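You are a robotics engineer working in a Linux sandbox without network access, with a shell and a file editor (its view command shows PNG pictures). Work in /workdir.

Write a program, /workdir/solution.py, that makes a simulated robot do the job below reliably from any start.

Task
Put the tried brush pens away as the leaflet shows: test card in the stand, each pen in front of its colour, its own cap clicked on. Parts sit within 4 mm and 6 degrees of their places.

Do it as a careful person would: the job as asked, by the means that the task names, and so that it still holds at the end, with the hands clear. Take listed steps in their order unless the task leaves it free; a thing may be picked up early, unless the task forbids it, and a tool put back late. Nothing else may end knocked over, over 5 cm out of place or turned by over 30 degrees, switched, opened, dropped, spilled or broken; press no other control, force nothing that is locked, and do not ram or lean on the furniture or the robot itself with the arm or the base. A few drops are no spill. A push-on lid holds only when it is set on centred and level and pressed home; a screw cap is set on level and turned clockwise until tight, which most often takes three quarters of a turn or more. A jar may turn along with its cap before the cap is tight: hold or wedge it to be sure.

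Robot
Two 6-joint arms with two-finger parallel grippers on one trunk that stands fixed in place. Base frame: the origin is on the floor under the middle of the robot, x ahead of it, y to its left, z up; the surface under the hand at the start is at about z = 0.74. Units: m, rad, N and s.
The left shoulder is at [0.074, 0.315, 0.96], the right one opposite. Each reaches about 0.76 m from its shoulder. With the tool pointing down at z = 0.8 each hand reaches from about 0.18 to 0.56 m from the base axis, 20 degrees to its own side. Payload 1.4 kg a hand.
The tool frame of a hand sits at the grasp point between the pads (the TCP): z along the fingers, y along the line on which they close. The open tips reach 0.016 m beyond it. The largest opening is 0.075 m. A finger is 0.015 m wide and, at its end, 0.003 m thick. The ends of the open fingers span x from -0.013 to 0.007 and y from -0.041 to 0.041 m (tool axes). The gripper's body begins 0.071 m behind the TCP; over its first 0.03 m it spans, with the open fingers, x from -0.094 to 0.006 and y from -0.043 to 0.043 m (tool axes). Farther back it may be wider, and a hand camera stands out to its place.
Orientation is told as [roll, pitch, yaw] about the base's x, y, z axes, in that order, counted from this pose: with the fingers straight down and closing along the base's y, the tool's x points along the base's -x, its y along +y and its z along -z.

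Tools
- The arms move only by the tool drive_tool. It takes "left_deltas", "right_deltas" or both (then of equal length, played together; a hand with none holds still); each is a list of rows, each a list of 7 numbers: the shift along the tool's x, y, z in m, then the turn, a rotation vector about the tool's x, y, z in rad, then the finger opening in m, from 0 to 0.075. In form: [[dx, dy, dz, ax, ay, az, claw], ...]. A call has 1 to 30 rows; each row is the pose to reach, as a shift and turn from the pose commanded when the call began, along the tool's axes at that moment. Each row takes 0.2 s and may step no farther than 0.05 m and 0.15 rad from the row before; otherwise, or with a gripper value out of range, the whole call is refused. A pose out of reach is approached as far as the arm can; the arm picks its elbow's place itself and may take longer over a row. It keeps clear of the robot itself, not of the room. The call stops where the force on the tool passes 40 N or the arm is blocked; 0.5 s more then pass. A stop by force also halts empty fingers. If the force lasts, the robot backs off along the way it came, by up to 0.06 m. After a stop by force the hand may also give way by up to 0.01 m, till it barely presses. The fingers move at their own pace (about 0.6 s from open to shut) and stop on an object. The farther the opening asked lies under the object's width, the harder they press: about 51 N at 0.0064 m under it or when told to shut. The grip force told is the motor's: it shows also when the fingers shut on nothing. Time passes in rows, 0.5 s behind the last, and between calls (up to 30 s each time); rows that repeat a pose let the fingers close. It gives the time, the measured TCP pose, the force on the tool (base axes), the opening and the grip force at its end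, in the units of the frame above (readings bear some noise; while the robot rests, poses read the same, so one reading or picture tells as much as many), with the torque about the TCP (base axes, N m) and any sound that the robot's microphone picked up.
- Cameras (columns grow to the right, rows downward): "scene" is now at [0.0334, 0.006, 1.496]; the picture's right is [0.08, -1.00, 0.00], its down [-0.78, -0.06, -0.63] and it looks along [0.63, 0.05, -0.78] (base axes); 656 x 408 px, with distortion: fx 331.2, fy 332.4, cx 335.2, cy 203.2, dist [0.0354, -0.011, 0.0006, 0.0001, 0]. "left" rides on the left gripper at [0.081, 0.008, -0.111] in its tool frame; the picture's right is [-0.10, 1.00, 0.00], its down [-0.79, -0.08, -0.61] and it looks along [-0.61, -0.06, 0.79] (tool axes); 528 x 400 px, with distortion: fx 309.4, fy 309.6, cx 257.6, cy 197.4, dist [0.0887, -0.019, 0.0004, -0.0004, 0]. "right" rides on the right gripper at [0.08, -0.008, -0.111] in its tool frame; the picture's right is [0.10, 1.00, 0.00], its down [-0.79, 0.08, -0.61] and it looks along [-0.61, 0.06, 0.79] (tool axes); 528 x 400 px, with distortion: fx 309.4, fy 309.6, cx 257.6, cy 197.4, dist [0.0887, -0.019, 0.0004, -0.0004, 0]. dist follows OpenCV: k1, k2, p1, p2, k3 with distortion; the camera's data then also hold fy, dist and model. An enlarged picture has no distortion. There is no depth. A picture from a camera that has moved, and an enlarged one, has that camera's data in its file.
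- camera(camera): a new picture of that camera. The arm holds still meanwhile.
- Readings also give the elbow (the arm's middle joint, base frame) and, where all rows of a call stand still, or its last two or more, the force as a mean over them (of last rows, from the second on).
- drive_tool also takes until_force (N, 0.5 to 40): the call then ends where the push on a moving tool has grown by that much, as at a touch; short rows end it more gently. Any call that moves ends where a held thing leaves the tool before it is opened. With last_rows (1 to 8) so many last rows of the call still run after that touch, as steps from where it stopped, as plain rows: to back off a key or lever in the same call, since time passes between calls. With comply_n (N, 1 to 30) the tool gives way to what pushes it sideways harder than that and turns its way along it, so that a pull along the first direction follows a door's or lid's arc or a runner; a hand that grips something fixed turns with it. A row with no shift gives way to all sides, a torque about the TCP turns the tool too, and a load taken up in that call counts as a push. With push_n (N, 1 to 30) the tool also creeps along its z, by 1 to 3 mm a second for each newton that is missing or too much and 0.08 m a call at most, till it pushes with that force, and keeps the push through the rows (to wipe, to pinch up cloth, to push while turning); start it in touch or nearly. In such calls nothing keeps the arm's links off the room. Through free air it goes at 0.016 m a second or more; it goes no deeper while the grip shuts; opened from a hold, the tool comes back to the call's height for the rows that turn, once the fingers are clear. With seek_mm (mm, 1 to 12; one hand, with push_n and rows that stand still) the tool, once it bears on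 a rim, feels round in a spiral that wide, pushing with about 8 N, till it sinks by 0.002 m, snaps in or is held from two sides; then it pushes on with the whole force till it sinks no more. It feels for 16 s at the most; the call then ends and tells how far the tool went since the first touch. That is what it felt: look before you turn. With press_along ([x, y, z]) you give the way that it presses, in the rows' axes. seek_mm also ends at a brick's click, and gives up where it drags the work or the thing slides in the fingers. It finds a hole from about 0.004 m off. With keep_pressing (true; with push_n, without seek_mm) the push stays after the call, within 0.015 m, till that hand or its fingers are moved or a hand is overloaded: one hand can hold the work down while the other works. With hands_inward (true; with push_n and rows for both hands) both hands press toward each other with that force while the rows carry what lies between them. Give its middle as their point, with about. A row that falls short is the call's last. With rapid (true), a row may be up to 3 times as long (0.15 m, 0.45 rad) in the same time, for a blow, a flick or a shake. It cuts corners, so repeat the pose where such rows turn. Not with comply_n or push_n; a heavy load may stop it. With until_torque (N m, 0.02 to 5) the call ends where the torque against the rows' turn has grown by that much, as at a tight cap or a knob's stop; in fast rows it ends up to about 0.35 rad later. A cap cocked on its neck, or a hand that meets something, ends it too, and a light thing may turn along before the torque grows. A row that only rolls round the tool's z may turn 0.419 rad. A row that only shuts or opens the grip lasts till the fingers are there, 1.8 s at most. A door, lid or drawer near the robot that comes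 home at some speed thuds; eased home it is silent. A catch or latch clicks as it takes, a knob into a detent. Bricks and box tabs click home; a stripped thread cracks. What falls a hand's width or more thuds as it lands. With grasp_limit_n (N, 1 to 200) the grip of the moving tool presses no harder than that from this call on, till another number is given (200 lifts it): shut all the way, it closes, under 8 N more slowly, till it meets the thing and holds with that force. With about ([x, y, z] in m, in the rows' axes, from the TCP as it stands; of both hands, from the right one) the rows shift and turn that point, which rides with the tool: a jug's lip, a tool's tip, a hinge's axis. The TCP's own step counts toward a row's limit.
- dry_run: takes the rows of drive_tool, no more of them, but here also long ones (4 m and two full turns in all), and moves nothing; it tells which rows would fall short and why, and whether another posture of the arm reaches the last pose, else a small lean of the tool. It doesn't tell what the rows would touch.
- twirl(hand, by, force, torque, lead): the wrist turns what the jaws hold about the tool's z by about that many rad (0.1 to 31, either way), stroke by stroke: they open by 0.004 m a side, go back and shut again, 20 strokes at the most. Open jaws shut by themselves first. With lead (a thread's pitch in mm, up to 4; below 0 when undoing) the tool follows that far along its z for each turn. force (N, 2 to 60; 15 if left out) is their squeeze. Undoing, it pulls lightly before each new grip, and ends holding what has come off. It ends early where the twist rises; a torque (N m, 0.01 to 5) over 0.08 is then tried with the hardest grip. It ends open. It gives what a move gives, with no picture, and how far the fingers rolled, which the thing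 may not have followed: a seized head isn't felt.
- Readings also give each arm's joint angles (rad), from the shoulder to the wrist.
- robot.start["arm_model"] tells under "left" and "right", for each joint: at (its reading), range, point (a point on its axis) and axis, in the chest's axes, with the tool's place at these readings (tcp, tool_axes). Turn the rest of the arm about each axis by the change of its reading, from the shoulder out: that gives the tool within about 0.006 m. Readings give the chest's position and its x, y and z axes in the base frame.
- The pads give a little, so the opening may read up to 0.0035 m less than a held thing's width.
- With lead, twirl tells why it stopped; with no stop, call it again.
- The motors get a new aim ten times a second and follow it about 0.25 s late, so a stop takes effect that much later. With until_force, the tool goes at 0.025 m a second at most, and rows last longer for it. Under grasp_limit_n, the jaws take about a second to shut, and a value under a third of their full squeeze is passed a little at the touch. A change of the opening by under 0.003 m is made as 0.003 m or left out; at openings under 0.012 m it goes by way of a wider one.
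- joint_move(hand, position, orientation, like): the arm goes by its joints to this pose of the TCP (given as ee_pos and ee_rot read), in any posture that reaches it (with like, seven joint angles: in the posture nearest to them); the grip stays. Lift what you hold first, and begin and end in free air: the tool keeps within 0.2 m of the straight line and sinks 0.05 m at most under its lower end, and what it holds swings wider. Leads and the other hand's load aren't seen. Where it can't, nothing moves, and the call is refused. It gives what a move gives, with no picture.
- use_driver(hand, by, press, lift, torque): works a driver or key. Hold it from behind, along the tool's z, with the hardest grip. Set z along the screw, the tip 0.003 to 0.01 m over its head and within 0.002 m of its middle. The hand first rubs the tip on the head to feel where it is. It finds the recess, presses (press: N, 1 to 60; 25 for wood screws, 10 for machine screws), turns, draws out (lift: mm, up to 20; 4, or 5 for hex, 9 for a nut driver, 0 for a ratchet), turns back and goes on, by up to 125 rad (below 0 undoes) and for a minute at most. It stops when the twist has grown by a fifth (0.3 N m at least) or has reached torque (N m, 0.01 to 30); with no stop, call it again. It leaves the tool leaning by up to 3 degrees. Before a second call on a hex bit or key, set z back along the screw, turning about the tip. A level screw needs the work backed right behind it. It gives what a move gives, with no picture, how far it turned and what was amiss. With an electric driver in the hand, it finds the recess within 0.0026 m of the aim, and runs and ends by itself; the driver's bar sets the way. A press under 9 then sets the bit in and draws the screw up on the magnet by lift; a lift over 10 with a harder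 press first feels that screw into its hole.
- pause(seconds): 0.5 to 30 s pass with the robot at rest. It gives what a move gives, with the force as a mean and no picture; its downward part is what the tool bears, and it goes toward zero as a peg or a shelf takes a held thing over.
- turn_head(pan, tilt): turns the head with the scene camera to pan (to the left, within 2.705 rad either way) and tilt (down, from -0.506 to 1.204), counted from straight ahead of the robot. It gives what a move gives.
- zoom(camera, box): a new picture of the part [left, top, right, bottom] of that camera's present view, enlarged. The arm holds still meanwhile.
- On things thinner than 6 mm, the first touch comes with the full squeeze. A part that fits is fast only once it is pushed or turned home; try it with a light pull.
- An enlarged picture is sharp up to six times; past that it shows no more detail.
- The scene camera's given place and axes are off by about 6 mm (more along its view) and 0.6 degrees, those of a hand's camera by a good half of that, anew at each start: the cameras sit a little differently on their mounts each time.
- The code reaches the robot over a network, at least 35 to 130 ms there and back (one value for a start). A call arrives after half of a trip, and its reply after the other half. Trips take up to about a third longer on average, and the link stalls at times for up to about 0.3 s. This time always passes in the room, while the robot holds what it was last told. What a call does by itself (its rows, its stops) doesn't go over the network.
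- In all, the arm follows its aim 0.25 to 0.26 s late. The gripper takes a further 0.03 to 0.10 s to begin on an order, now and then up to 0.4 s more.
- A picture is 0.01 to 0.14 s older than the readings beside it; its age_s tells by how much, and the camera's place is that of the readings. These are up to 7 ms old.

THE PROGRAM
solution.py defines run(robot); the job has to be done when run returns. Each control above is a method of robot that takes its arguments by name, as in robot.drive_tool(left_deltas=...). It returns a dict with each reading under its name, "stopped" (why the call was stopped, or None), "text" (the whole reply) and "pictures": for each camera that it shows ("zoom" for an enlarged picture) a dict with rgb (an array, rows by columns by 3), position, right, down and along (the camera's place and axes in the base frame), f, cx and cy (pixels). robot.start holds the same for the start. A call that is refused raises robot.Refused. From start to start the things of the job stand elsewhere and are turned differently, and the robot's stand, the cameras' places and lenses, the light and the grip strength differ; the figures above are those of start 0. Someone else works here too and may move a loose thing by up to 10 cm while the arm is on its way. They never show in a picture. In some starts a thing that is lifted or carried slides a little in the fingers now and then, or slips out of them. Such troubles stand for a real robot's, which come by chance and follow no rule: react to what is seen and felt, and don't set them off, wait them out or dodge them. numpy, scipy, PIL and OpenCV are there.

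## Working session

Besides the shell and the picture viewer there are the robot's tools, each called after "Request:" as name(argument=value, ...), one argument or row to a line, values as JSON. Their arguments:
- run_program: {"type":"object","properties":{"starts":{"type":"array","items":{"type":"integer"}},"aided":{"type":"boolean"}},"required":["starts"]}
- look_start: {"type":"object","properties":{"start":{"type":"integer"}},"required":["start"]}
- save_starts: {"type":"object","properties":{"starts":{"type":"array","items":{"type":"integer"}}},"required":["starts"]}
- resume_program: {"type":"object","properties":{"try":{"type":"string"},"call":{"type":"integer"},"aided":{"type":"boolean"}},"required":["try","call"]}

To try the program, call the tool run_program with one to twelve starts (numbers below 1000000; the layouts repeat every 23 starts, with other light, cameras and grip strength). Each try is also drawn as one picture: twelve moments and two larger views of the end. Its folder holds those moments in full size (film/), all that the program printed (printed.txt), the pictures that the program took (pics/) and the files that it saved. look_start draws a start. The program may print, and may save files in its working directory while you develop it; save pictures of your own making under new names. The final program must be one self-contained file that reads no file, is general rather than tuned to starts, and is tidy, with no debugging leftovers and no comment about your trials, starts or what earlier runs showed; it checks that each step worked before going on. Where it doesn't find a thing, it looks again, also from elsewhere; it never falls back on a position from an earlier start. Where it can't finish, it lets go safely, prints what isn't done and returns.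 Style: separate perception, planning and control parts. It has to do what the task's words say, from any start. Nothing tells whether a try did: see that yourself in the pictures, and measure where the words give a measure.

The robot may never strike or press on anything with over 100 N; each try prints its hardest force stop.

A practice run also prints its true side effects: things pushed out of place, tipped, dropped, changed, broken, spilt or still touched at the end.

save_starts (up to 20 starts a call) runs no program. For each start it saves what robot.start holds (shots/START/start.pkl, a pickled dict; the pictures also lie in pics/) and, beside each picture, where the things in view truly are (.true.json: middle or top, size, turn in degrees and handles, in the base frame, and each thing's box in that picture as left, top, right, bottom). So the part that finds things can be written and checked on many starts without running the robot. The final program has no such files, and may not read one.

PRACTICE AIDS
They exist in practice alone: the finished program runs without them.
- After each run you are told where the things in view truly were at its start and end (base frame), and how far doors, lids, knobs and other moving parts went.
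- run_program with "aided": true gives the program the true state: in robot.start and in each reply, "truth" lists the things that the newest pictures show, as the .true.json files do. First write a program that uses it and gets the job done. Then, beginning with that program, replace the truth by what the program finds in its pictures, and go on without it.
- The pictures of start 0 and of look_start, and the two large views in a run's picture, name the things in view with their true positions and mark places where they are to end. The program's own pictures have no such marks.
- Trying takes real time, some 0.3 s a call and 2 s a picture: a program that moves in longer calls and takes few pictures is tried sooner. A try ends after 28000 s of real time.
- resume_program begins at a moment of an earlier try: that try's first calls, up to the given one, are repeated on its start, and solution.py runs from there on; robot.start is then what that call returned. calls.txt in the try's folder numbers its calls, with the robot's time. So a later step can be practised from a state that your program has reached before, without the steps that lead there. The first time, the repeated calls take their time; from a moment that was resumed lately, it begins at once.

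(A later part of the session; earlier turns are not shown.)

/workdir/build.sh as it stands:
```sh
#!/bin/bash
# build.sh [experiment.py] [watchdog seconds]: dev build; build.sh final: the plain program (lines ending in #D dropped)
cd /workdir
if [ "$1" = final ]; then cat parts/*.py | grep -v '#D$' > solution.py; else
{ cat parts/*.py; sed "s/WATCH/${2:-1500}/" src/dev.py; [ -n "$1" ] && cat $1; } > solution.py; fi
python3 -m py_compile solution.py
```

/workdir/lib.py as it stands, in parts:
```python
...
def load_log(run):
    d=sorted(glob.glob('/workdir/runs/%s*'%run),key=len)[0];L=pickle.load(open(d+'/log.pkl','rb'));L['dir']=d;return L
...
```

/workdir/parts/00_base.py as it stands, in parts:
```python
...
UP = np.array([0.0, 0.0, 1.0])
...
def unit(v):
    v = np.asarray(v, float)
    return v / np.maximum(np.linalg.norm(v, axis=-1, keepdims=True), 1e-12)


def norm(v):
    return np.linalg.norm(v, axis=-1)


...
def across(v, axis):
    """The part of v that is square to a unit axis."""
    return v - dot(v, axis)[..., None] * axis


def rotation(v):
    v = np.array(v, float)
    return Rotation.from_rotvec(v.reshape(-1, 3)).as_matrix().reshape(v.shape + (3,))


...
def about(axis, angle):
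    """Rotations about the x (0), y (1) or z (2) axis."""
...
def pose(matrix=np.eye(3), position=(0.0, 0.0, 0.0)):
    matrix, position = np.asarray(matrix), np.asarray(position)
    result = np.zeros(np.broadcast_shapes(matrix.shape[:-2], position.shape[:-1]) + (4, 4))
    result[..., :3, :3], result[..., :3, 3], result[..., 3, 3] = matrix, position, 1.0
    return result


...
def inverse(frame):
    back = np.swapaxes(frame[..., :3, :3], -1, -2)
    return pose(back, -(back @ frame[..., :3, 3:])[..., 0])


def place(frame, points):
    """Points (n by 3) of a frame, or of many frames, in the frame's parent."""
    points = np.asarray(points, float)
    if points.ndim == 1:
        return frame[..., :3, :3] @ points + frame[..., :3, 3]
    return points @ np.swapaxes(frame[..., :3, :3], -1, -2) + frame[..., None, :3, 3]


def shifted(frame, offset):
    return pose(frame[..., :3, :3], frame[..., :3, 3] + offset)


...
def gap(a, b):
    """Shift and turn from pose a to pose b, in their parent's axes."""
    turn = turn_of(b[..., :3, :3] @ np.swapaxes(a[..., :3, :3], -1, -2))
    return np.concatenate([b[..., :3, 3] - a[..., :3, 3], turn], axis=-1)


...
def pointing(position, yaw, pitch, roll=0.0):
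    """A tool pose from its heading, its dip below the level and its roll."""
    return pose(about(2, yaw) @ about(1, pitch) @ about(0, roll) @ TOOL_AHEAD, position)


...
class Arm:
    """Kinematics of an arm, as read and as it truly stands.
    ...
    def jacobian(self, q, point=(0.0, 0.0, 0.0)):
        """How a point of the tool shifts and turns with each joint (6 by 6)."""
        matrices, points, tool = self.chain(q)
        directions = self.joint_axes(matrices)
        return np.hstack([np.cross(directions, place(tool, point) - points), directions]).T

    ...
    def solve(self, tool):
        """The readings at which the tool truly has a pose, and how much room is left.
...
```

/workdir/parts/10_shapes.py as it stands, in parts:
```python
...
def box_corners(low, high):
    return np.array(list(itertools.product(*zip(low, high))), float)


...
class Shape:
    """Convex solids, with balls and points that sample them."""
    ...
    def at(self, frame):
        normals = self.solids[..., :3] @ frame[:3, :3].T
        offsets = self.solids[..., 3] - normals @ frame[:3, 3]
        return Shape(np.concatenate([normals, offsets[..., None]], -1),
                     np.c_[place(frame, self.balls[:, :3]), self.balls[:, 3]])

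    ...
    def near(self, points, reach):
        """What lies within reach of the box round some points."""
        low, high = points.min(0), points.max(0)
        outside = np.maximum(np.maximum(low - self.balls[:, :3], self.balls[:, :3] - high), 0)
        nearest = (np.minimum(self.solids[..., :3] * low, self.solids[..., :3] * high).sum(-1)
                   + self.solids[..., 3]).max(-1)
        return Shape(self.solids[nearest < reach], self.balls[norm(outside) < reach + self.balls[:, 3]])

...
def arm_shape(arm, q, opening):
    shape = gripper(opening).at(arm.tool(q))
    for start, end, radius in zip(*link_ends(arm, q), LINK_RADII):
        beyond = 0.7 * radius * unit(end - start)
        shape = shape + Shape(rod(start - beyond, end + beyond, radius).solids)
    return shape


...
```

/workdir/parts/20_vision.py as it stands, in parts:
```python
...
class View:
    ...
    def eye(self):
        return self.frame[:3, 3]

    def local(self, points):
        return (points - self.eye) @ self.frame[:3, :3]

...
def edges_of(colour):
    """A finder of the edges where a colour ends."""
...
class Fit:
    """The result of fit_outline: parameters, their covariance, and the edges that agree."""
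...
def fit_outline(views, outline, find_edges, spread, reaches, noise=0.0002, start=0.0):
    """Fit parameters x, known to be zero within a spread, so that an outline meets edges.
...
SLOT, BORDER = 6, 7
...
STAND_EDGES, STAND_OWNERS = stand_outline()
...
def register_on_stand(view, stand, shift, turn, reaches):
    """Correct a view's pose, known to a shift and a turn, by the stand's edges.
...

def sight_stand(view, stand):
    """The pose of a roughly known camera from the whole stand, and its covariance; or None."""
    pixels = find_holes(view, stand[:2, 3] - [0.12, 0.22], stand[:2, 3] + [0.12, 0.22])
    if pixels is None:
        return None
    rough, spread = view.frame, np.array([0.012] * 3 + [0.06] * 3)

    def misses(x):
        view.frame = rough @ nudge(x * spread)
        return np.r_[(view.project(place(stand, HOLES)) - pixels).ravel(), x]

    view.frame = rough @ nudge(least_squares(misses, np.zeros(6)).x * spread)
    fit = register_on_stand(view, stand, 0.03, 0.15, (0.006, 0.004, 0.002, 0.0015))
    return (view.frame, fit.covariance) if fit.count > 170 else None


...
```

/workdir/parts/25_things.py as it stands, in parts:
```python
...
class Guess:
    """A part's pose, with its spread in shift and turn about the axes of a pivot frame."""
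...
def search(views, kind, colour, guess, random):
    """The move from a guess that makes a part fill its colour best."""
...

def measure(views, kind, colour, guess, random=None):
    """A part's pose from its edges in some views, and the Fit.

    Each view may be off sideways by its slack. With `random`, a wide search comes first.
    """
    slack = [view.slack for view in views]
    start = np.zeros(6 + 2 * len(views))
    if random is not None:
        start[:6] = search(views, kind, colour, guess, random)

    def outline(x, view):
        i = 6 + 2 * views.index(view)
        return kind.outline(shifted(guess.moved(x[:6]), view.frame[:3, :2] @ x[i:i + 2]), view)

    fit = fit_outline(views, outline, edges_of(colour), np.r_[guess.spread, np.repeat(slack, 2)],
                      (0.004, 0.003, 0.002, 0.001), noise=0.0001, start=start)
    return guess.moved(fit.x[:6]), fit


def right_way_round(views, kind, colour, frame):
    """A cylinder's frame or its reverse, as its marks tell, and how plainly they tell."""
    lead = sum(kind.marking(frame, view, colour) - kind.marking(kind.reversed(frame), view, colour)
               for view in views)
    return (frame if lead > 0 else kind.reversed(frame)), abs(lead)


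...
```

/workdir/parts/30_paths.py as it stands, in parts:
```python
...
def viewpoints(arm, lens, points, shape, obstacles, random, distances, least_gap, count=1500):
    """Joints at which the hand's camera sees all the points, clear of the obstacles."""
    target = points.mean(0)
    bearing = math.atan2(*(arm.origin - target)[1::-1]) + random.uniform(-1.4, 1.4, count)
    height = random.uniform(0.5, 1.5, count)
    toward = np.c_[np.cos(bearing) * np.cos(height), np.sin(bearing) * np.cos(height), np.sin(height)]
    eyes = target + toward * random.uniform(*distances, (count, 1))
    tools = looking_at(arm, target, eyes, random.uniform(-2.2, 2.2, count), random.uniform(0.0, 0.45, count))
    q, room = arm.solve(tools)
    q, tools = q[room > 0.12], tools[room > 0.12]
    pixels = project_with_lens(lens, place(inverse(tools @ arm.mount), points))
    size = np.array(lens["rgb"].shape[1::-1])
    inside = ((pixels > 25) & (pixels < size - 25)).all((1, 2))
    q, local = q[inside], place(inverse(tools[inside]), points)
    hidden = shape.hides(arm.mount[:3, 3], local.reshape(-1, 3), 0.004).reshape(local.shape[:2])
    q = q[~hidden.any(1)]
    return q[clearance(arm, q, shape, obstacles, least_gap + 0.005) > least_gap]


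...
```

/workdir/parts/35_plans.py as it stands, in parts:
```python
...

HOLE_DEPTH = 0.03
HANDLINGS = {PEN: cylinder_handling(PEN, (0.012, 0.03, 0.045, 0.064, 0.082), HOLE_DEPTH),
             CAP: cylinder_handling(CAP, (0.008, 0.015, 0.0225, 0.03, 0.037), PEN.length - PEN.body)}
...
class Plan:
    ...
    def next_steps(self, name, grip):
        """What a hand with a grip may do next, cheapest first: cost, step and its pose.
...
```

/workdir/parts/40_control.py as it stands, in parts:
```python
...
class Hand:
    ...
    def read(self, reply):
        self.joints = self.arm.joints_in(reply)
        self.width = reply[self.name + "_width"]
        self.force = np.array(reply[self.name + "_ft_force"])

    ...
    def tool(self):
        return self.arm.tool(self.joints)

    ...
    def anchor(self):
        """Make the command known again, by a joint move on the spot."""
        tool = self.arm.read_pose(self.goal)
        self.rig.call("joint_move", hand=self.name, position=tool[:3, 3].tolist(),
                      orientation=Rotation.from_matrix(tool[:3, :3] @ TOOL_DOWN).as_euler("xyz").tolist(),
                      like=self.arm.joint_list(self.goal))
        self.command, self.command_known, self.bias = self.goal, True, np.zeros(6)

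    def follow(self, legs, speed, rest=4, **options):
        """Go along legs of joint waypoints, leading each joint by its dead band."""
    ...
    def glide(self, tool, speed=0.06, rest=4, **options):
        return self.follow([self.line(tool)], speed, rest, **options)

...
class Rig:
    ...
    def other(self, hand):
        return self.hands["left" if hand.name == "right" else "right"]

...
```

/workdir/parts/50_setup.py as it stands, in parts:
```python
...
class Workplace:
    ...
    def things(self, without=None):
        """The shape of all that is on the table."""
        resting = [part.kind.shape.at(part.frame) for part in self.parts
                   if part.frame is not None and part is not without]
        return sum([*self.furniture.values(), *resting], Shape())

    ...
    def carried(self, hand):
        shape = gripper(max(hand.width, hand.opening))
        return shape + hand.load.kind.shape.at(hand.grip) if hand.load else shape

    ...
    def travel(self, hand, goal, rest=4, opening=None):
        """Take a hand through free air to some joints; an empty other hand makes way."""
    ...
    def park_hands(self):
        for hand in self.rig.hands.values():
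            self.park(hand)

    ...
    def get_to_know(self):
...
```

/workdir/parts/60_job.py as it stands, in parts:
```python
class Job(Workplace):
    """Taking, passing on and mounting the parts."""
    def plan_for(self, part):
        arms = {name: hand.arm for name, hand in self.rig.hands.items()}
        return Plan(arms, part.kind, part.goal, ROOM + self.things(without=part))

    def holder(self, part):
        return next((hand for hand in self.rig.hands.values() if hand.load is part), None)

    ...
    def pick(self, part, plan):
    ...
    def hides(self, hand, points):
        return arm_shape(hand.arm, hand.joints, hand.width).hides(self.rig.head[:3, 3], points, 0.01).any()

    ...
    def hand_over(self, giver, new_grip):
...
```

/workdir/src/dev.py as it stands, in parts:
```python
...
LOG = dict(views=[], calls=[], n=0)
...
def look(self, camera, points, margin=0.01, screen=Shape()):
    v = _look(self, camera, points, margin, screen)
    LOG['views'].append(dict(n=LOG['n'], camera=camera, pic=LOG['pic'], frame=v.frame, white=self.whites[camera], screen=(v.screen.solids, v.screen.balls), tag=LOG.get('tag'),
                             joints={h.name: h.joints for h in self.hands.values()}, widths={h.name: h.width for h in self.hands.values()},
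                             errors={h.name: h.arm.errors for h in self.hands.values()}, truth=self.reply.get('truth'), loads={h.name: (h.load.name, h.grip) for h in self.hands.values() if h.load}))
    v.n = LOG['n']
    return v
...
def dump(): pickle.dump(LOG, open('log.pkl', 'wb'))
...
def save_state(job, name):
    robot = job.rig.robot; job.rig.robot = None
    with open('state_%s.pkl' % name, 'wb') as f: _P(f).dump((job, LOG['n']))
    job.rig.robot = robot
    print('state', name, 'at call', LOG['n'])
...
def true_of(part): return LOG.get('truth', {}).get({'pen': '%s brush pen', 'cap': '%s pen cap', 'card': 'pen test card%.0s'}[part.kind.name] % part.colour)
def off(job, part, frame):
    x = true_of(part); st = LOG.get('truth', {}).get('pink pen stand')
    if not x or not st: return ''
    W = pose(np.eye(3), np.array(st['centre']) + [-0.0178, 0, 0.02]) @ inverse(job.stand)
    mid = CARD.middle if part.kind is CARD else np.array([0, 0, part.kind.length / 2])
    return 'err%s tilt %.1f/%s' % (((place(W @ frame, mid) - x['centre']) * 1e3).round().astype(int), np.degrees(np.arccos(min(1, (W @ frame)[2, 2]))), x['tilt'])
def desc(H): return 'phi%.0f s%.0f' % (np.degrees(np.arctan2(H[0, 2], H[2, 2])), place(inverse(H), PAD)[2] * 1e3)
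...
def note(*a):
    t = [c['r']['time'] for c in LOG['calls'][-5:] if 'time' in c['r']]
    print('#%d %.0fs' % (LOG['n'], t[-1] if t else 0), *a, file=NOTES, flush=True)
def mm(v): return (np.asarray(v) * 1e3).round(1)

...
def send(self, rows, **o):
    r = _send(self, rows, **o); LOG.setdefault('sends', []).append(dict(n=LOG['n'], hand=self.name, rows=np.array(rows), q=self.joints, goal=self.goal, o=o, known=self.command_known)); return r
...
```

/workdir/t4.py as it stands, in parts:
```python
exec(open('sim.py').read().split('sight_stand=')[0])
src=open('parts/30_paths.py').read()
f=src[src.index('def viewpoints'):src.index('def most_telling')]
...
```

```bash
cd /workdir
python3 - <<'E'
s=open('parts/25_things.py').read()
a=s.index("def measure(");b=s.index("def right_way_round")
s=s[:a]+'''def measure(views, kind, colour, guess, random=None):
    """A part's pose from its edges in some views, and the Fit.

    Each view may be off sideways by its slack, and may show the part a little thicker or
    thinner than it is. With `random`, a wide search comes first.
    """
    spread = np.r_[guess.spread, np.ravel([[view.slack, view.slack, 0.00015] for view in views])]
    start = np.zeros(len(spread))
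    if random is not None:
        start[:6] = search(views, kind, colour, guess, random)

    def outline(x, view):
        *aside, swell = x[6:].reshape(-1, 3)[views.index(view)]
        points, onward, inside, wanted = kind.outline(shifted(guess.moved(x[:6]), view.frame[:3, :2] @ aside), view)
        outward = swell * unit(points - inside)
        return points + outward, onward + outward, inside, wanted

    fit = fit_outline(views, outline, edges_of(colour), spread, (0.004, 0.003, 0.002, 0.001), 0.0001, start)
    return guess.moved(fit.x[:6]), fit


'''+s[b:]
open('parts/25_things.py','w').write(s)
s=open('parts/20_vision.py').read()
s=s.replace('''def sight_stand(view, stand):''','''def register_near(view, stand, point):
    """Correct a hand's view by what it shows of the stand; its slack then holds near a point."""
    fit = register_on_stand(view, stand, 0.0015, 0.004, (0.003, 0.002, 0.0015))
    sight = view.local(point)
    slopes = across(np.vstack([np.eye(3), np.cross(np.eye(3), sight)]), unit(sight))
    view.slack = 0.0002 + math.sqrt(np.trace(slopes.T @ fit.covariance @ slopes) / 2)


def follow_stand(view, stand):
    """The pose of the stand, which may have slid a little, from a view of known pose."""
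    def moved(x):
        return stand @ pose(about(2, x[2]), [x[0], x[1], 0.0])

    def outline(x, _):
        return [place(moved(x), points) for points in STAND_EDGES] + [STAND_OWNERS != BORDER]

    fit = fit_outline([view], outline, dark_edges, [0.004, 0.004, 0.03], (0.005, 0.003, 0.002, 0.001), 0.00005)
    return moved(fit.x) if fit.count > 30 else stand


def sight_stand(view, stand):''')
open('parts/20_vision.py','w').write(s)
s=open('parts/35_plans.py').read()
s=s.replace("HOLE_DEPTH = 0.03\n","HOLE_DEPTH = 0.029\n")
open('parts/35_plans.py','w').write(s)
s=open('parts/30_paths.py').read()
s=s.replace("height = random.uniform(0.5, 1.5, count)","height = random.uniform(0.35, 1.5, count)")
open('parts/30_paths.py','w').write(s)
s=open('parts/60_job.py').read()
s+='''
    def watch(self, holder, points):
        """Bring the free hand to where it sees some points from the side of the holder."""
        hand, middle = self.rig.other(holder), points.mean(0)
        obstacles = self.obstacles(hand)
        q = viewpoints(hand.arm, self.rig.lenses[hand.name], points, self.carried(hand), obstacles,
                       self.random, (0.14, 0.42), 0.035, 12000)
        if not len(q):
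            return None
        eyes = hand.arm.camera(q)[:, :3, 3]
        sights = eyes - middle
        merit = abs(unit(sights) @ holder.tool[:3, 1]) - 2.5 * norm(sights)
        screen = (arm_shape(holder.arm, holder.joints, holder.width) + self.things()).near(np.vstack([eyes, points]), 0.01)
        best = np.argsort(-merit)[:60]
        hidden = np.array([screen.hides(eye, points, 0.003).mean() for eye in eyes[best]])
        self.travel(hand, q[best[np.argmax(merit[best] - 2 * hidden)]])
        return hand

    def sight_over_stand(self, hand, cameras, points):
        """The pose of a held part, measured against the stand near some points."""
        part, views = hand.load, []
        frame = hand.tool @ hand.grip
        for camera in cameras:
            view = self.rig.look(camera, points, 0.012 if camera == "scene" else 0.04, self.things_on_stand())
            screen, view.screen = view.screen, view.screen + part.kind.shape.at(frame)
            register_near(view, self.stand, points.mean(0))
            view.screen = screen
            views.append(view)
        frame, fit = measure(views, part.kind, part.colour, Guess(frame, hand.tool, 0.0025, [0.008, 0.015, 0.008]))
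        note('  sight', [(v.camera[0], float(mm(v.slack)), int(a.sum()), int(s.sum())) for v, a, s in zip(views, fit.agree, fit.sought)], mm(fit.x[:6]), off(self, part, frame))  #D
        return frame

    def things_on_stand(self):
        return sum([part.kind.shape.at(part.frame) for part in self.parts if part.placed], Shape())
'''
open('parts/60_job.py','w').write(s)
E
cat > e8.py <<'E'
def mount(self, hand, tool):
    part, rig = hand.load, self.rig; handling = HANDLINGS[part.kind]; mouth = part.goal[:3, 3] + handling.entry * UP
    state = dict(grip=hand.grip)
    def aim(off, tilt=np.zeros(3)):
        options = shifted(part.goal, handling.entry * UP) @ pose(about(2, np.linspace(-math.pi, math.pi, 720))) @ inverse(state['grip'])
        T = options[np.argmin(norm(gap(options, tool)[:, 3:]))]
        return pose(rotation(tilt), mouth + np.array(off)) @ shifted(T, -mouth)
    def path(poses, speed=0.02):
        legs = []; q = hand.goal
        for T in poses: n = hand.arm.solve(T)[0]; legs.append(np.array([q, n])); q = n
        return hand.follow(legs, speed, 3)
    self.travel(hand, hand.arm.solve(aim([0, 0, 0.012]))[0])
    pts = mouth + box_corners([-.008, -.008, 0.002], [.008, .008, 0.05])
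    w = self.watch(hand, pts); cams = [hand.name, 'scene'] + ([w.name] if w else [])
    u = unit(tool[:3, 2] * [1, 1, 0]); v = np.cross(UP, u); res = {}
    for ox, oy in ((0, 0), (2, 0), (-2, 0), (0, 2), (0, -2), (2.5, 2.5), (-2.5, -2.5), (4, 0), (-4, 0), (0, 4)):
        path([aim([0, 0, 0.008])])
        state['grip'] = inverse(hand.tool) @ self.sight_over_stand(hand, cams, pts)
        o = (ox * u + oy * v) * 1e-3
        for name in ('A', 'B', 'Cf', 'Cb', 'Cs'):
            if name == 'A': r = path([aim(o + 0.008 * UP), aim(o + 0.003 * UP), aim(o - 0.008 * UP)])
            elif name == 'B':
                path([aim(o + 0.004 * UP)])
                rows = [hand.arm.solve(aim(o + (0.003 - 0.011 * i / 19) * UP + 0.003 * (np.cos(i * 1.3) * u + np.sin(i * 1.3) * v)))[0] for i in range(20)]
                hand.goal = hand.arm.solve(aim(o - 0.008 * UP))[0]; r = hand.send(np.array(rows + [hand.goal] * 2))
            else:
                d = dict(Cf=u, Cb=-u, Cs=v)[name]; t = 0.14 * np.cross(UP, d)
                r = path([aim(o - 0.002 * d + 0.008 * UP, t), aim(o - 0.002 * d - 0.003 * UP, t), aim(o + 0.003 * d - 0.005 * UP, t), aim(o + 0.001 * d - 0.008 * UP)])
            f = hand.tool @ state['grip']; x = true_of(part); e = f[:3, 3] - mouth
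            res.setdefault(name, []).append('%d/%d' % (round((x['centre'][2] - 0.846) * 1e3), round(e[2] * 1e3)))
            note('   try', name, ox, oy, r, x['centre'], x['tilt'], mm([e @ u, e @ v, e[2]]), hand.force)
            path([shifted(hand.tool, 0.012 * UP)], 0.04)
            if not hand.command_known: hand.anchor()
    for k in res: note('RES', desc(hand.grip), k, ' '.join(res[k]))
    note('stand', LOG['truth']['pink pen stand'])
def run(robot):
    job = Job(robot); rig = job.rig
    try:
        job.get_to_know(); LOG['stand'] = job.stand; save_state(job, 'known')
        for part in job.pens[3],:
            plan = job.plan_for(part); job.pick(part, plan)
            for _ in range(4):
                hand = job.holder(part)
                for cost, step, target in plan.next_steps(hand.name, hand.grip)[:5]:
                    note(step, hand.name, '%.2f' % cost, desc(target) if step == 'hand over' else '')
                    if step == 'mount': return mount(job, hand, target)
                    if job.hand_over(hand, target): break
    except Exception: print(traceback.format_exc()[-500:]); note(traceback.format_exc()[-700:])
    finally: dump()
E
./build.sh e8.py 1500
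```

```text
(no output)
```

Request:
run_program(
  starts=[0,5],
  aided=true,
)

```text
start 0: the program ran to its end; ended at 767 s after 276 calls; force stops 0; side effects: brush green is still touched; picture: runs/012_start0/film.png
truly, at the start (base frame, m): pen test card middle [0.577, -0.154, 0.808], turned -85.0 degrees; red brush pen middle [0.553, 0.522, 0.76], turned -92.0 degrees; orange brush pen middle [0.547, 0.363, 0.76], turned -92.0 degrees; yellow brush pen middle [0.55, 0.443, 0.76], turned -92.0 degrees; green brush pen middle [0.554, 0.562, 0.76], turned -92.0 degrees; blue brush pen middle [0.548, 0.403, 0.76], turned -92.0 degrees; purple brush pen middle [0.551, 0.482, 0.76], turned -92.0 degrees; red pen cap middle [0.358, -0.084, 0.77], turned -128.0 degrees; orange pen cap middle [0.424, -0.062, 0.755], turned 123.0 degrees; yellow pen cap middle [0.389, -0.045, 0.77], turned -128.0 degrees; green pen cap middle [0.398, -0.115, 0.77], turned -128.0 degrees; blue pen cap middle [0.42, -0.005, 0.77], turned -128.0 degrees; purple pen cap middle [0.459, -0.036, 0.77], turned -128.0 degrees; notched pen rest middle [0.533, 0.463, 0.749], turned -92.0 degrees; wooden peg board middle [0.409, -0.06, 0.75], turned -128.0 degrees
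truly, at the end (base frame, m): pen test card middle [0.577, -0.154, 0.808], turned -85.0 degrees; red brush pen middle [0.554, 0.523, 0.76], turned -92.0 degrees; orange brush pen middle [0.547, 0.363, 0.76], turned -92.0 degrees; yellow brush pen middle [0.551, 0.443, 0.76], turned -92.0 degrees; green brush pen middle [0.471, 0.08, 0.808], turned -158.0 degrees; blue brush pen middle [0.549, 0.403, 0.76], turned -92.0 degrees; purple brush pen middle [0.552, 0.483, 0.76], turned -92.0 degrees; blue pen cap middle [0.42, -0.005, 0.77], turned -128.0 degrees; purple pen cap middle [0.459, -0.036, 0.77], turned -128.0 degrees; pink pen stand middle [0.546, 0.128, 0.76], turned -91.0 degrees; wooden peg board middle [0.409, -0.06, 0.75], turned -128.0 degrees; notched pen rest middle [0.534, 0.464, 0.749], turned -92.0 degrees; leaflet middle [0.746, 0.152, 0.873], turned -91.0 degrees; wooden card rest middle [0.575, -0.155, 0.751], turned -85.0 degrees
state known at call 64

start 5: the program ran to its end; ended at 738 s after 274 calls; force stops 0; side effects: brush green is still touched; picture: runs/012_start5/film.png
truly, at the start (base frame, m): pen test card middle [0.74, -0.35, 0.808], turned -85.0 degrees; red brush pen middle [0.578, 0.38, 0.76], turned -79.0 degrees; orange brush pen middle [0.61, 0.223, 0.76], turned -79.0 degrees; yellow brush pen middle [0.594, 0.302, 0.76], turned -79.0 degrees; green brush pen middle [0.57, 0.42, 0.76], turned -79.0 degrees; blue brush pen middle [0.602, 0.263, 0.76], turned -79.0 degrees; purple brush pen middle [0.586, 0.341, 0.76], turned -79.0 degrees; red pen cap middle [0.492, -0.204, 0.756], turned -55.0 degrees; orange pen cap middle [0.531, -0.161, 0.77], turned -90.0 degrees; yellow pen cap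 middle [0.481, -0.161, 0.77], turned -90.0 degrees; green pen cap middle [0.531, -0.211, 0.77], turned -90.0 degrees; blue pen cap middle [0.475, -0.095, 0.756], turned -91.0 degrees; purple pen cap middle [0.521, -0.097, 0.756], turned -22.0 degrees; notched pen rest middle [0.572, 0.318, 0.749], turned -79.0 degrees
truly, at the end (base frame, m): pen test card middle [0.74, -0.35, 0.808], turned -85.0 degrees; red brush pen middle [0.579, 0.38, 0.76], turned -79.0 degrees; orange brush pen middle [0.61, 0.224, 0.76], turned -79.0 degrees; yellow brush pen middle [0.594, 0.302, 0.76], turned -79.0 degrees; green brush pen middle [0.635, -0.041, 0.845], turned -145.0 degrees; blue brush pen middle [0.602, 0.263, 0.76], turned -79.0 degrees; purple brush pen middle [0.587, 0.341, 0.76], turned -79.0 degrees; red pen cap middle [0.492, -0.204, 0.756], turned -55.0 degrees; orange pen cap middle [0.531, -0.161, 0.77], turned -90.0 degrees; yellow pen cap middle [0.481, -0.161, 0.77], turned -90.0 degrees; green pen cap middle [0.531, -0.211, 0.77], turned -90.0 degrees; blue pen cap middle [0.475, -0.095, 0.756], turned -91.0 degrees; purple pen cap middle [0.521, -0.097, 0.756], turned -22.0 degrees; pink pen stand middle [0.65, -0.02, 0.76], turned -90.0 degrees; wooden peg board middle [0.506, -0.161, 0.75], turned -90.0 degrees; leaflet middle [0.83, 0.125, 0.873], turned -88.0 degrees
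state known at call 63
```

```bash
cd /workdir && for d in runs/012*; do grep -h 'RES\|stand\|Error' $d/notes.txt | cut -c1-130; grep -h sight $d/notes.txt | sed -n '1p;4p;7p;10p'; done
```

```text
#276 767s RES phi-120 s81 A -12/-10 -15/-13 -10/-9 -10/-9 -1/-1 -1/0 -5/-5 -1/-4 -27/-28 -32/-31
#276 767s RES phi-120 s81 B -1/0 -1/-1 -1/-1 -1/-1 -1/-1 -1/0 -1/-1 -1/-3 -14/-15 -30/-29
#276 767s RES phi-120 s81 Cf -13/-11 -1/0 -1/0 -13/-11 -12/-10 -14/-11 -11/-9 -18/-19 -8/-10 -24/-22
#276 767s RES phi-120 s81 Cb -7/-6 -7/-7 -6/-6 -14/-12 -7/-7 -9/-7 -4/-4 -27/-27 -1/-5 -33/-29
#276 767s RES phi-120 s81 Cs -12/-10 -1/-1 -11/-9 -12/-10 -11/-9 -14/-11 0/0 -25/-25 -28/-27 -30/-27
#276 767s stand {'name': 'pink pen stand', 'centre': [0.546, 0.128, 0.76], 'size': [0.276, 0.086, 0.04], 'yaw': -91.0, 'tilt': 0, 
#99 225s   sight [('r', 0.5, 60, 68), ('s', 0.6, 0, 0), ('l', 0.3, 67, 76)] [ 0.5 -0.2 -1.2  0.7  5.6 -1.1] err[1 0 2] tilt 1.0/1
#153 384s   sight [('r', 1.3, 56, 67), ('s', 0.6, 0, 0), ('l', 0.3, 54, 75)] [ 1.1 -0.4 -2.6 -0.6 39.6  1.1] err[ 0 -1  1] tilt 0.2/0
#207 544s   sight [('r', 1.3, 57, 68), ('s', 0.5, 0, 0), ('l', 0.3, 53, 74)] [-0.1 -0.1 -1.8  0.6 79.8 -1.2] err[0 1 3] tilt 0.9/1
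#261 703s   sight [('r', 0.3, 62, 87), ('s', 2.9, 0, 0), ('l', 0.3, 2, 27)] [ 0.8  2.8 -1.2  5.3  0.9 -9.3] err[-3  0  1] tilt 11.9/9
#274 738s RES phi-135 s79 A -11/-9 -1/-1 -7/-7 -10/-8 -1/-2 -1/-2 -7/-7 -12/-10 -6/-6 -1/-1
#274 738s RES phi-135 s79 B -1/0 -1/-1 -1/-1 -1/0 -1/-1 -1/0 -6/-6 -1/1 -4/-4 -1/0
#274 738s RES phi-135 s79 Cf -12/-9 -13/-11 -12/-10 -14/-10 -12/-11 -1/1 -11/-9 -16/-12 -8/-7 -1/1
#274 738s RES phi-135 s79 Cb -1/0 -1/-1 -6/-6 -1/0 -7/-7 -1/-1 -5/-6 -1/-1 -4/-5 -6/-5
#274 738s RES phi-135 s79 Cs -13/-9 -1/-1 -11/-9 -14/-10 -1/-1 -14/-11 -10/-8 -15/-11 -9/-7 -10/-8
#274 738s stand {'name': 'pink pen stand', 'centre': [0.65, -0.02, 0.76], 'size': [0.276, 0.086, 0.04], 'yaw': -90.0, 'tilt': 0, '
#98 213s   sight [('r', 0.3, 56, 72), ('s', 0.3, 18, 23), ('l', 0.3, 68, 77)] [-1.7  0.4 -1.2 -0.4  6.9  0.4] err[1 0 1] tilt 0.7/0
#152 371s   sight [('r', 0.4, 55, 71), ('s', 0.3, 19, 21), ('l', 0.3, 70, 77)] [-1.8  0.8 -1.5  0.9 28.  -1. ] err[0 0 1] tilt 0.3/0
#206 530s   sight [('r', 0.3, 57, 73), ('s', 0.3, 17, 18), ('l', 0.3, 67, 78)] [-0.7  0.2 -0.6  2.6 55.1 -2.7] err[ 1 -1  2] tilt 0.8/1
#260 686s   sight [('r', 0.4, 57, 71), ('s', 0.3, 15, 15), ('l', 0.3, 67, 77)] [-2.2  0.7 -1.6  1.8 78.9 -1.9] err[0 0 1] tilt 0.4/0
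```

```bash
cd /workdir
cat > e7.py <<'E'
def run(robot):
    job = Job(robot); rig = job.rig; h = rig.hands['right']; a = h.arm
    try:
        job.park_hands(); h.opening = 0.0
        for pitch, yaw, roll in ((0.6, -0.2, 0.0), (0.6, 0.5, 0.4)):
            T = pointing([0.47, -0.40, 0.80], yaw, pitch, roll); h.goal = a.solve(T)[0]; LOG['tag'] = 'jm'; h.anchor()
            for k in range(25):
                h.glide(shifted(T, -(0.03 + 0.002 * k) * UP), 0.03, 2)
                if h.force[2] > 3 or (h.tool[2, 3] - (0.77 - 0.002 * k)) > 0.005: break
            q0 = h.joints; J = a.jacobian(q0, (0, 0, 0.012)); K = np.array([300, 300, 300, 20, 20, 20.])
            for F in (2, 4, 7, 10, 14, 18, 22, 26, 26, 18, 10, 2):
                LOG['tag'] = 'press %d' % F; r = h.send(np.array([q0 - F * J[2] / K] * 4))
                if r: note(r); break
                if norm(h.force) > 33: break
            h.goal = h.joints; h.glide(T)
    except Exception: print(traceback.format_exc()[-500:])
    finally: dump()
E
./build.sh e7.py 600
```

```text
(no output)
```

Request:
run_program(
  starts=[0],
)

```text
start 0: the program ran to its end; ended at 78 s after 50 calls; force stops 0; side effects: none; picture: runs/013_start0/film.png
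truly, at the start (base frame, m): pen test card middle [0.577, -0.154, 0.808], turned -85.0 degrees; red brush pen middle [0.553, 0.522, 0.76], turned -92.0 degrees; orange brush pen middle [0.547, 0.363, 0.76], turned -92.0 degrees; yellow brush pen middle [0.55, 0.443, 0.76], turned -92.0 degrees; green brush pen middle [0.554, 0.562, 0.76], turned -92.0 degrees; blue brush pen middle [0.548, 0.403, 0.76], turned -92.0 degrees; purple brush pen middle [0.551, 0.482, 0.76], turned -92.0 degrees; red pen cap middle [0.358, -0.084, 0.77], turned -128.0 degrees; orange pen cap middle [0.424, -0.062, 0.755], turned 123.0 degrees; yellow pen cap middle [0.389, -0.045, 0.77], turned -128.0 degrees; green pen cap middle [0.398, -0.115, 0.77], turned -128.0 degrees; blue pen cap middle [0.42, -0.005, 0.77], turned -128.0 degrees; purple pen cap middle [0.459, -0.036, 0.77], turned -128.0 degrees; notched pen rest middle [0.533, 0.463, 0.749], turned -92.0 degrees; wooden peg board middle [0.409, -0.06, 0.75], turned -128.0 degrees
truly, at the end (base frame, m): pen test card middle [0.577, -0.154, 0.808], turned -85.0 degrees; red brush pen middle [0.553, 0.522, 0.76], turned -92.0 degrees; orange brush pen middle [0.547, 0.363, 0.76], turned -92.0 degrees; yellow brush pen middle [0.55, 0.443, 0.76], turned -92.0 degrees; green brush pen middle [0.554, 0.562, 0.76], turned -92.0 degrees; blue brush pen middle [0.548, 0.403, 0.76], turned -92.0 degrees; purple brush pen middle [0.551, 0.482, 0.76], turned -92.0 degrees; red pen cap middle [0.358, -0.084, 0.77], turned -128.0 degrees; orange pen cap middle [0.424, -0.062, 0.755], turned 123.0 degrees; yellow pen cap middle [0.389, -0.045, 0.77], turned -128.0 degrees; green pen cap middle [0.398, -0.115, 0.77], turned -128.0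 degrees; blue pen cap middle [0.42, -0.005, 0.77], turned -128.0 degrees; purple pen cap middle [0.459, -0.036, 0.77], turned -128.0 degrees; wooden card rest middle [0.575, -0.155, 0.751], turned -85.0 degrees; wooden peg board middle [0.409, -0.06, 0.75], turned -128.0 degrees; notched pen rest middle [0.533, 0.463, 0.749], turned -92.0 degrees
```

```bash
cd /workdir && cat runs/013*/notes.txt; python3 - <<'E'
exec(open('lib.py').read())
L=load_log('013');a=Arm('right');S={s['n']:s for s in L['sends']};I=lambda v:' '.join('%d'%x for x in np.round(v*1e3))
for c in L['calls']:
    if str(c['tag']).startswith('press') and c['n'] in S and len(S[c['n']]['rows'])==4:
        q=c['q']['right'];F=np.array(c['r'].get('right_mean force',c['r']['right_ft_force']));print(c['tag'][6:],'|',I(S[c['n']]['rows'][-1]-q),'|',I(np.array(c['r']['right_ee_pos'])),I(np.array(c['r']['right_ee_rot'])),F.round(1),(-a.jacobian(q).T@np.r_[F,c['r']['right_torque']]).round(1))
E
```

```text
2 | 0 3 0 19 1 1 | 474 -401 759 0 -986 -199 [ 0.8 -0.5  6.2] [0.1 1.6 0.8 0.1 0.  0. ]
4 | 0 6 4 32 1 1 | 473 -401 758 0 -983 -199 [ 1.6 -0.1  3.1] [-0.1  1.1  1.   0.4 -0.1  0. ]
7 | 0 8 5 61 0 2 | 472 -401 757 -2 -981 -197 [ 3.7 -1.4  8.9] [0.2 2.8 2.2 0.6 0.1 0. ]
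10 | 1 10 7 88 -1 3 | 471 -401 756 -2 -977 -197 [ 3.6 -1.1 17.6] [ 0.1  5.2  3.2  1.   0.1 -0. ]
14 | 2 14 8 115 -1 3 | 468 -401 753 -2 -964 -199 [ 5.1 -1.4 17.8] [ 0.1  5.3  3.6  1.1  0.1 -0. ]
18 | -1 19 12 145 -1 3 | 468 -400 752 -2 -956 -196 [ 2.7 -1.  21.9] [0.1 7.  4.1 1.9 0.  0. ]
22 | -1 24 14 181 0 5 | 467 -400 751 -5 -951 -195 [ 7.7 -2.  25.6] [0.1 8.3 5.9 2.2 0.1 0. ]
26 | 2 23 17 217 -1 5 | 464 -400 748 -4 -945 -199 [ 9.4 -2.3 24.7] [ 0.1  8.7  6.7  2.7  0.1 -0. ]
26 | 2 23 17 217 -1 5 | 464 -400 748 -4 -945 -199 [10.1 -2.1 24.4] [-0.1  8.8  7.   2.9  0.   0. ]
18 | -1 20 11 145 1 3 | 467 -400 752 -3 -956 -197 [ 6.  -0.7 20.4] [-0.3  7.   5.   2.1 -0.1 -0. ]
10 | 1 11 9 80 0 3 | 471 -401 756 -2 -972 -197 [ 4.9 -1.3 13. ] [0.  4.1 3.1 1.  0.  0. ]
2 | -2 3 3 12 2 2 | 473 -401 758 -1 -983 -196 [-0.   0.   5.7] [-0.   1.6  0.7  0.3  0.   0. ]
2 | -1 4 -4 20 -9 -1 | 472 -402 760 508 -878 -143 [-0.3 -0.6  1.7] [ 0.2  0.7  0.4  0.2 -0.1  0.1]
4 | 1 5 3 22 -17 -3 | 472 -402 759 509 -873 -147 [-0.7  0.5  2.1] [-0.1  0.7  0.1  0.1 -0.2 -0. ]
7 | -1 9 -1 46 -26 -5 | 472 -402 758 504 -875 -143 [ 1.4 -0.9  4.2] [ 0.2  2.   1.6  0.7 -0.3 -0. ]
10 | 0 11 4 57 -38 -5 | 471 -402 758 502 -871 -143 [0.1 0.5 5.4] [-0.2  2.2  1.2  0.6 -0.6 -0.1]
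14 | 0 16 5 80 -52 -8 | 471 -403 757 501 -871 -143 [ 1.  -0.7  9.4] [ 0.2  4.   2.6  1.2 -0.7 -0.1]
18 | 1 18 7 101 -72 -12 | 470 -402 756 505 -867 -147 [-1.3 -0.7 14.2] [ 0.4  5.5  2.9  1.3 -1.1 -0.1]
22 | 1 22 6 127 -88 -15 | 469 -402 755 503 -867 -147 [-0.9 -0.9 16. ] [ 0.5  6.3  3.5  1.6 -1.2 -0.2]
26 | 2 25 5 153 -106 -17 | 468 -402 754 504 -866 -147 [-3.2 -1.5 22.4] [ 1.   8.3  4.1  1.9 -1.6 -0.3]
26 | 2 25 5 153 -106 -17 | 468 -402 754 506 -866 -148 [-3.  -1.5 22.5] [ 1.   8.4  4.2  1.9 -1.6 -0.3]
18 | 2 17 3 110 -74 -12 | 470 -402 756 506 -871 -147 [-1.6 -1.6 14.8] [ 0.8  5.7  3.   1.4 -1.  -0.1]
10 | 0 9 4 62 -43 -6 | 472 -402 758 508 -875 -145 [-1.9 -0.8  9. ] [ 0.5  3.3  1.5  0.7 -0.6 -0.1]
2 | 1 1 -4 24 -15 -1 | 472 -402 759 513 -881 -145 [-0.5 -1.2  2. ] [ 0.5  0.8  0.5  0.3 -0.   0.1]
```

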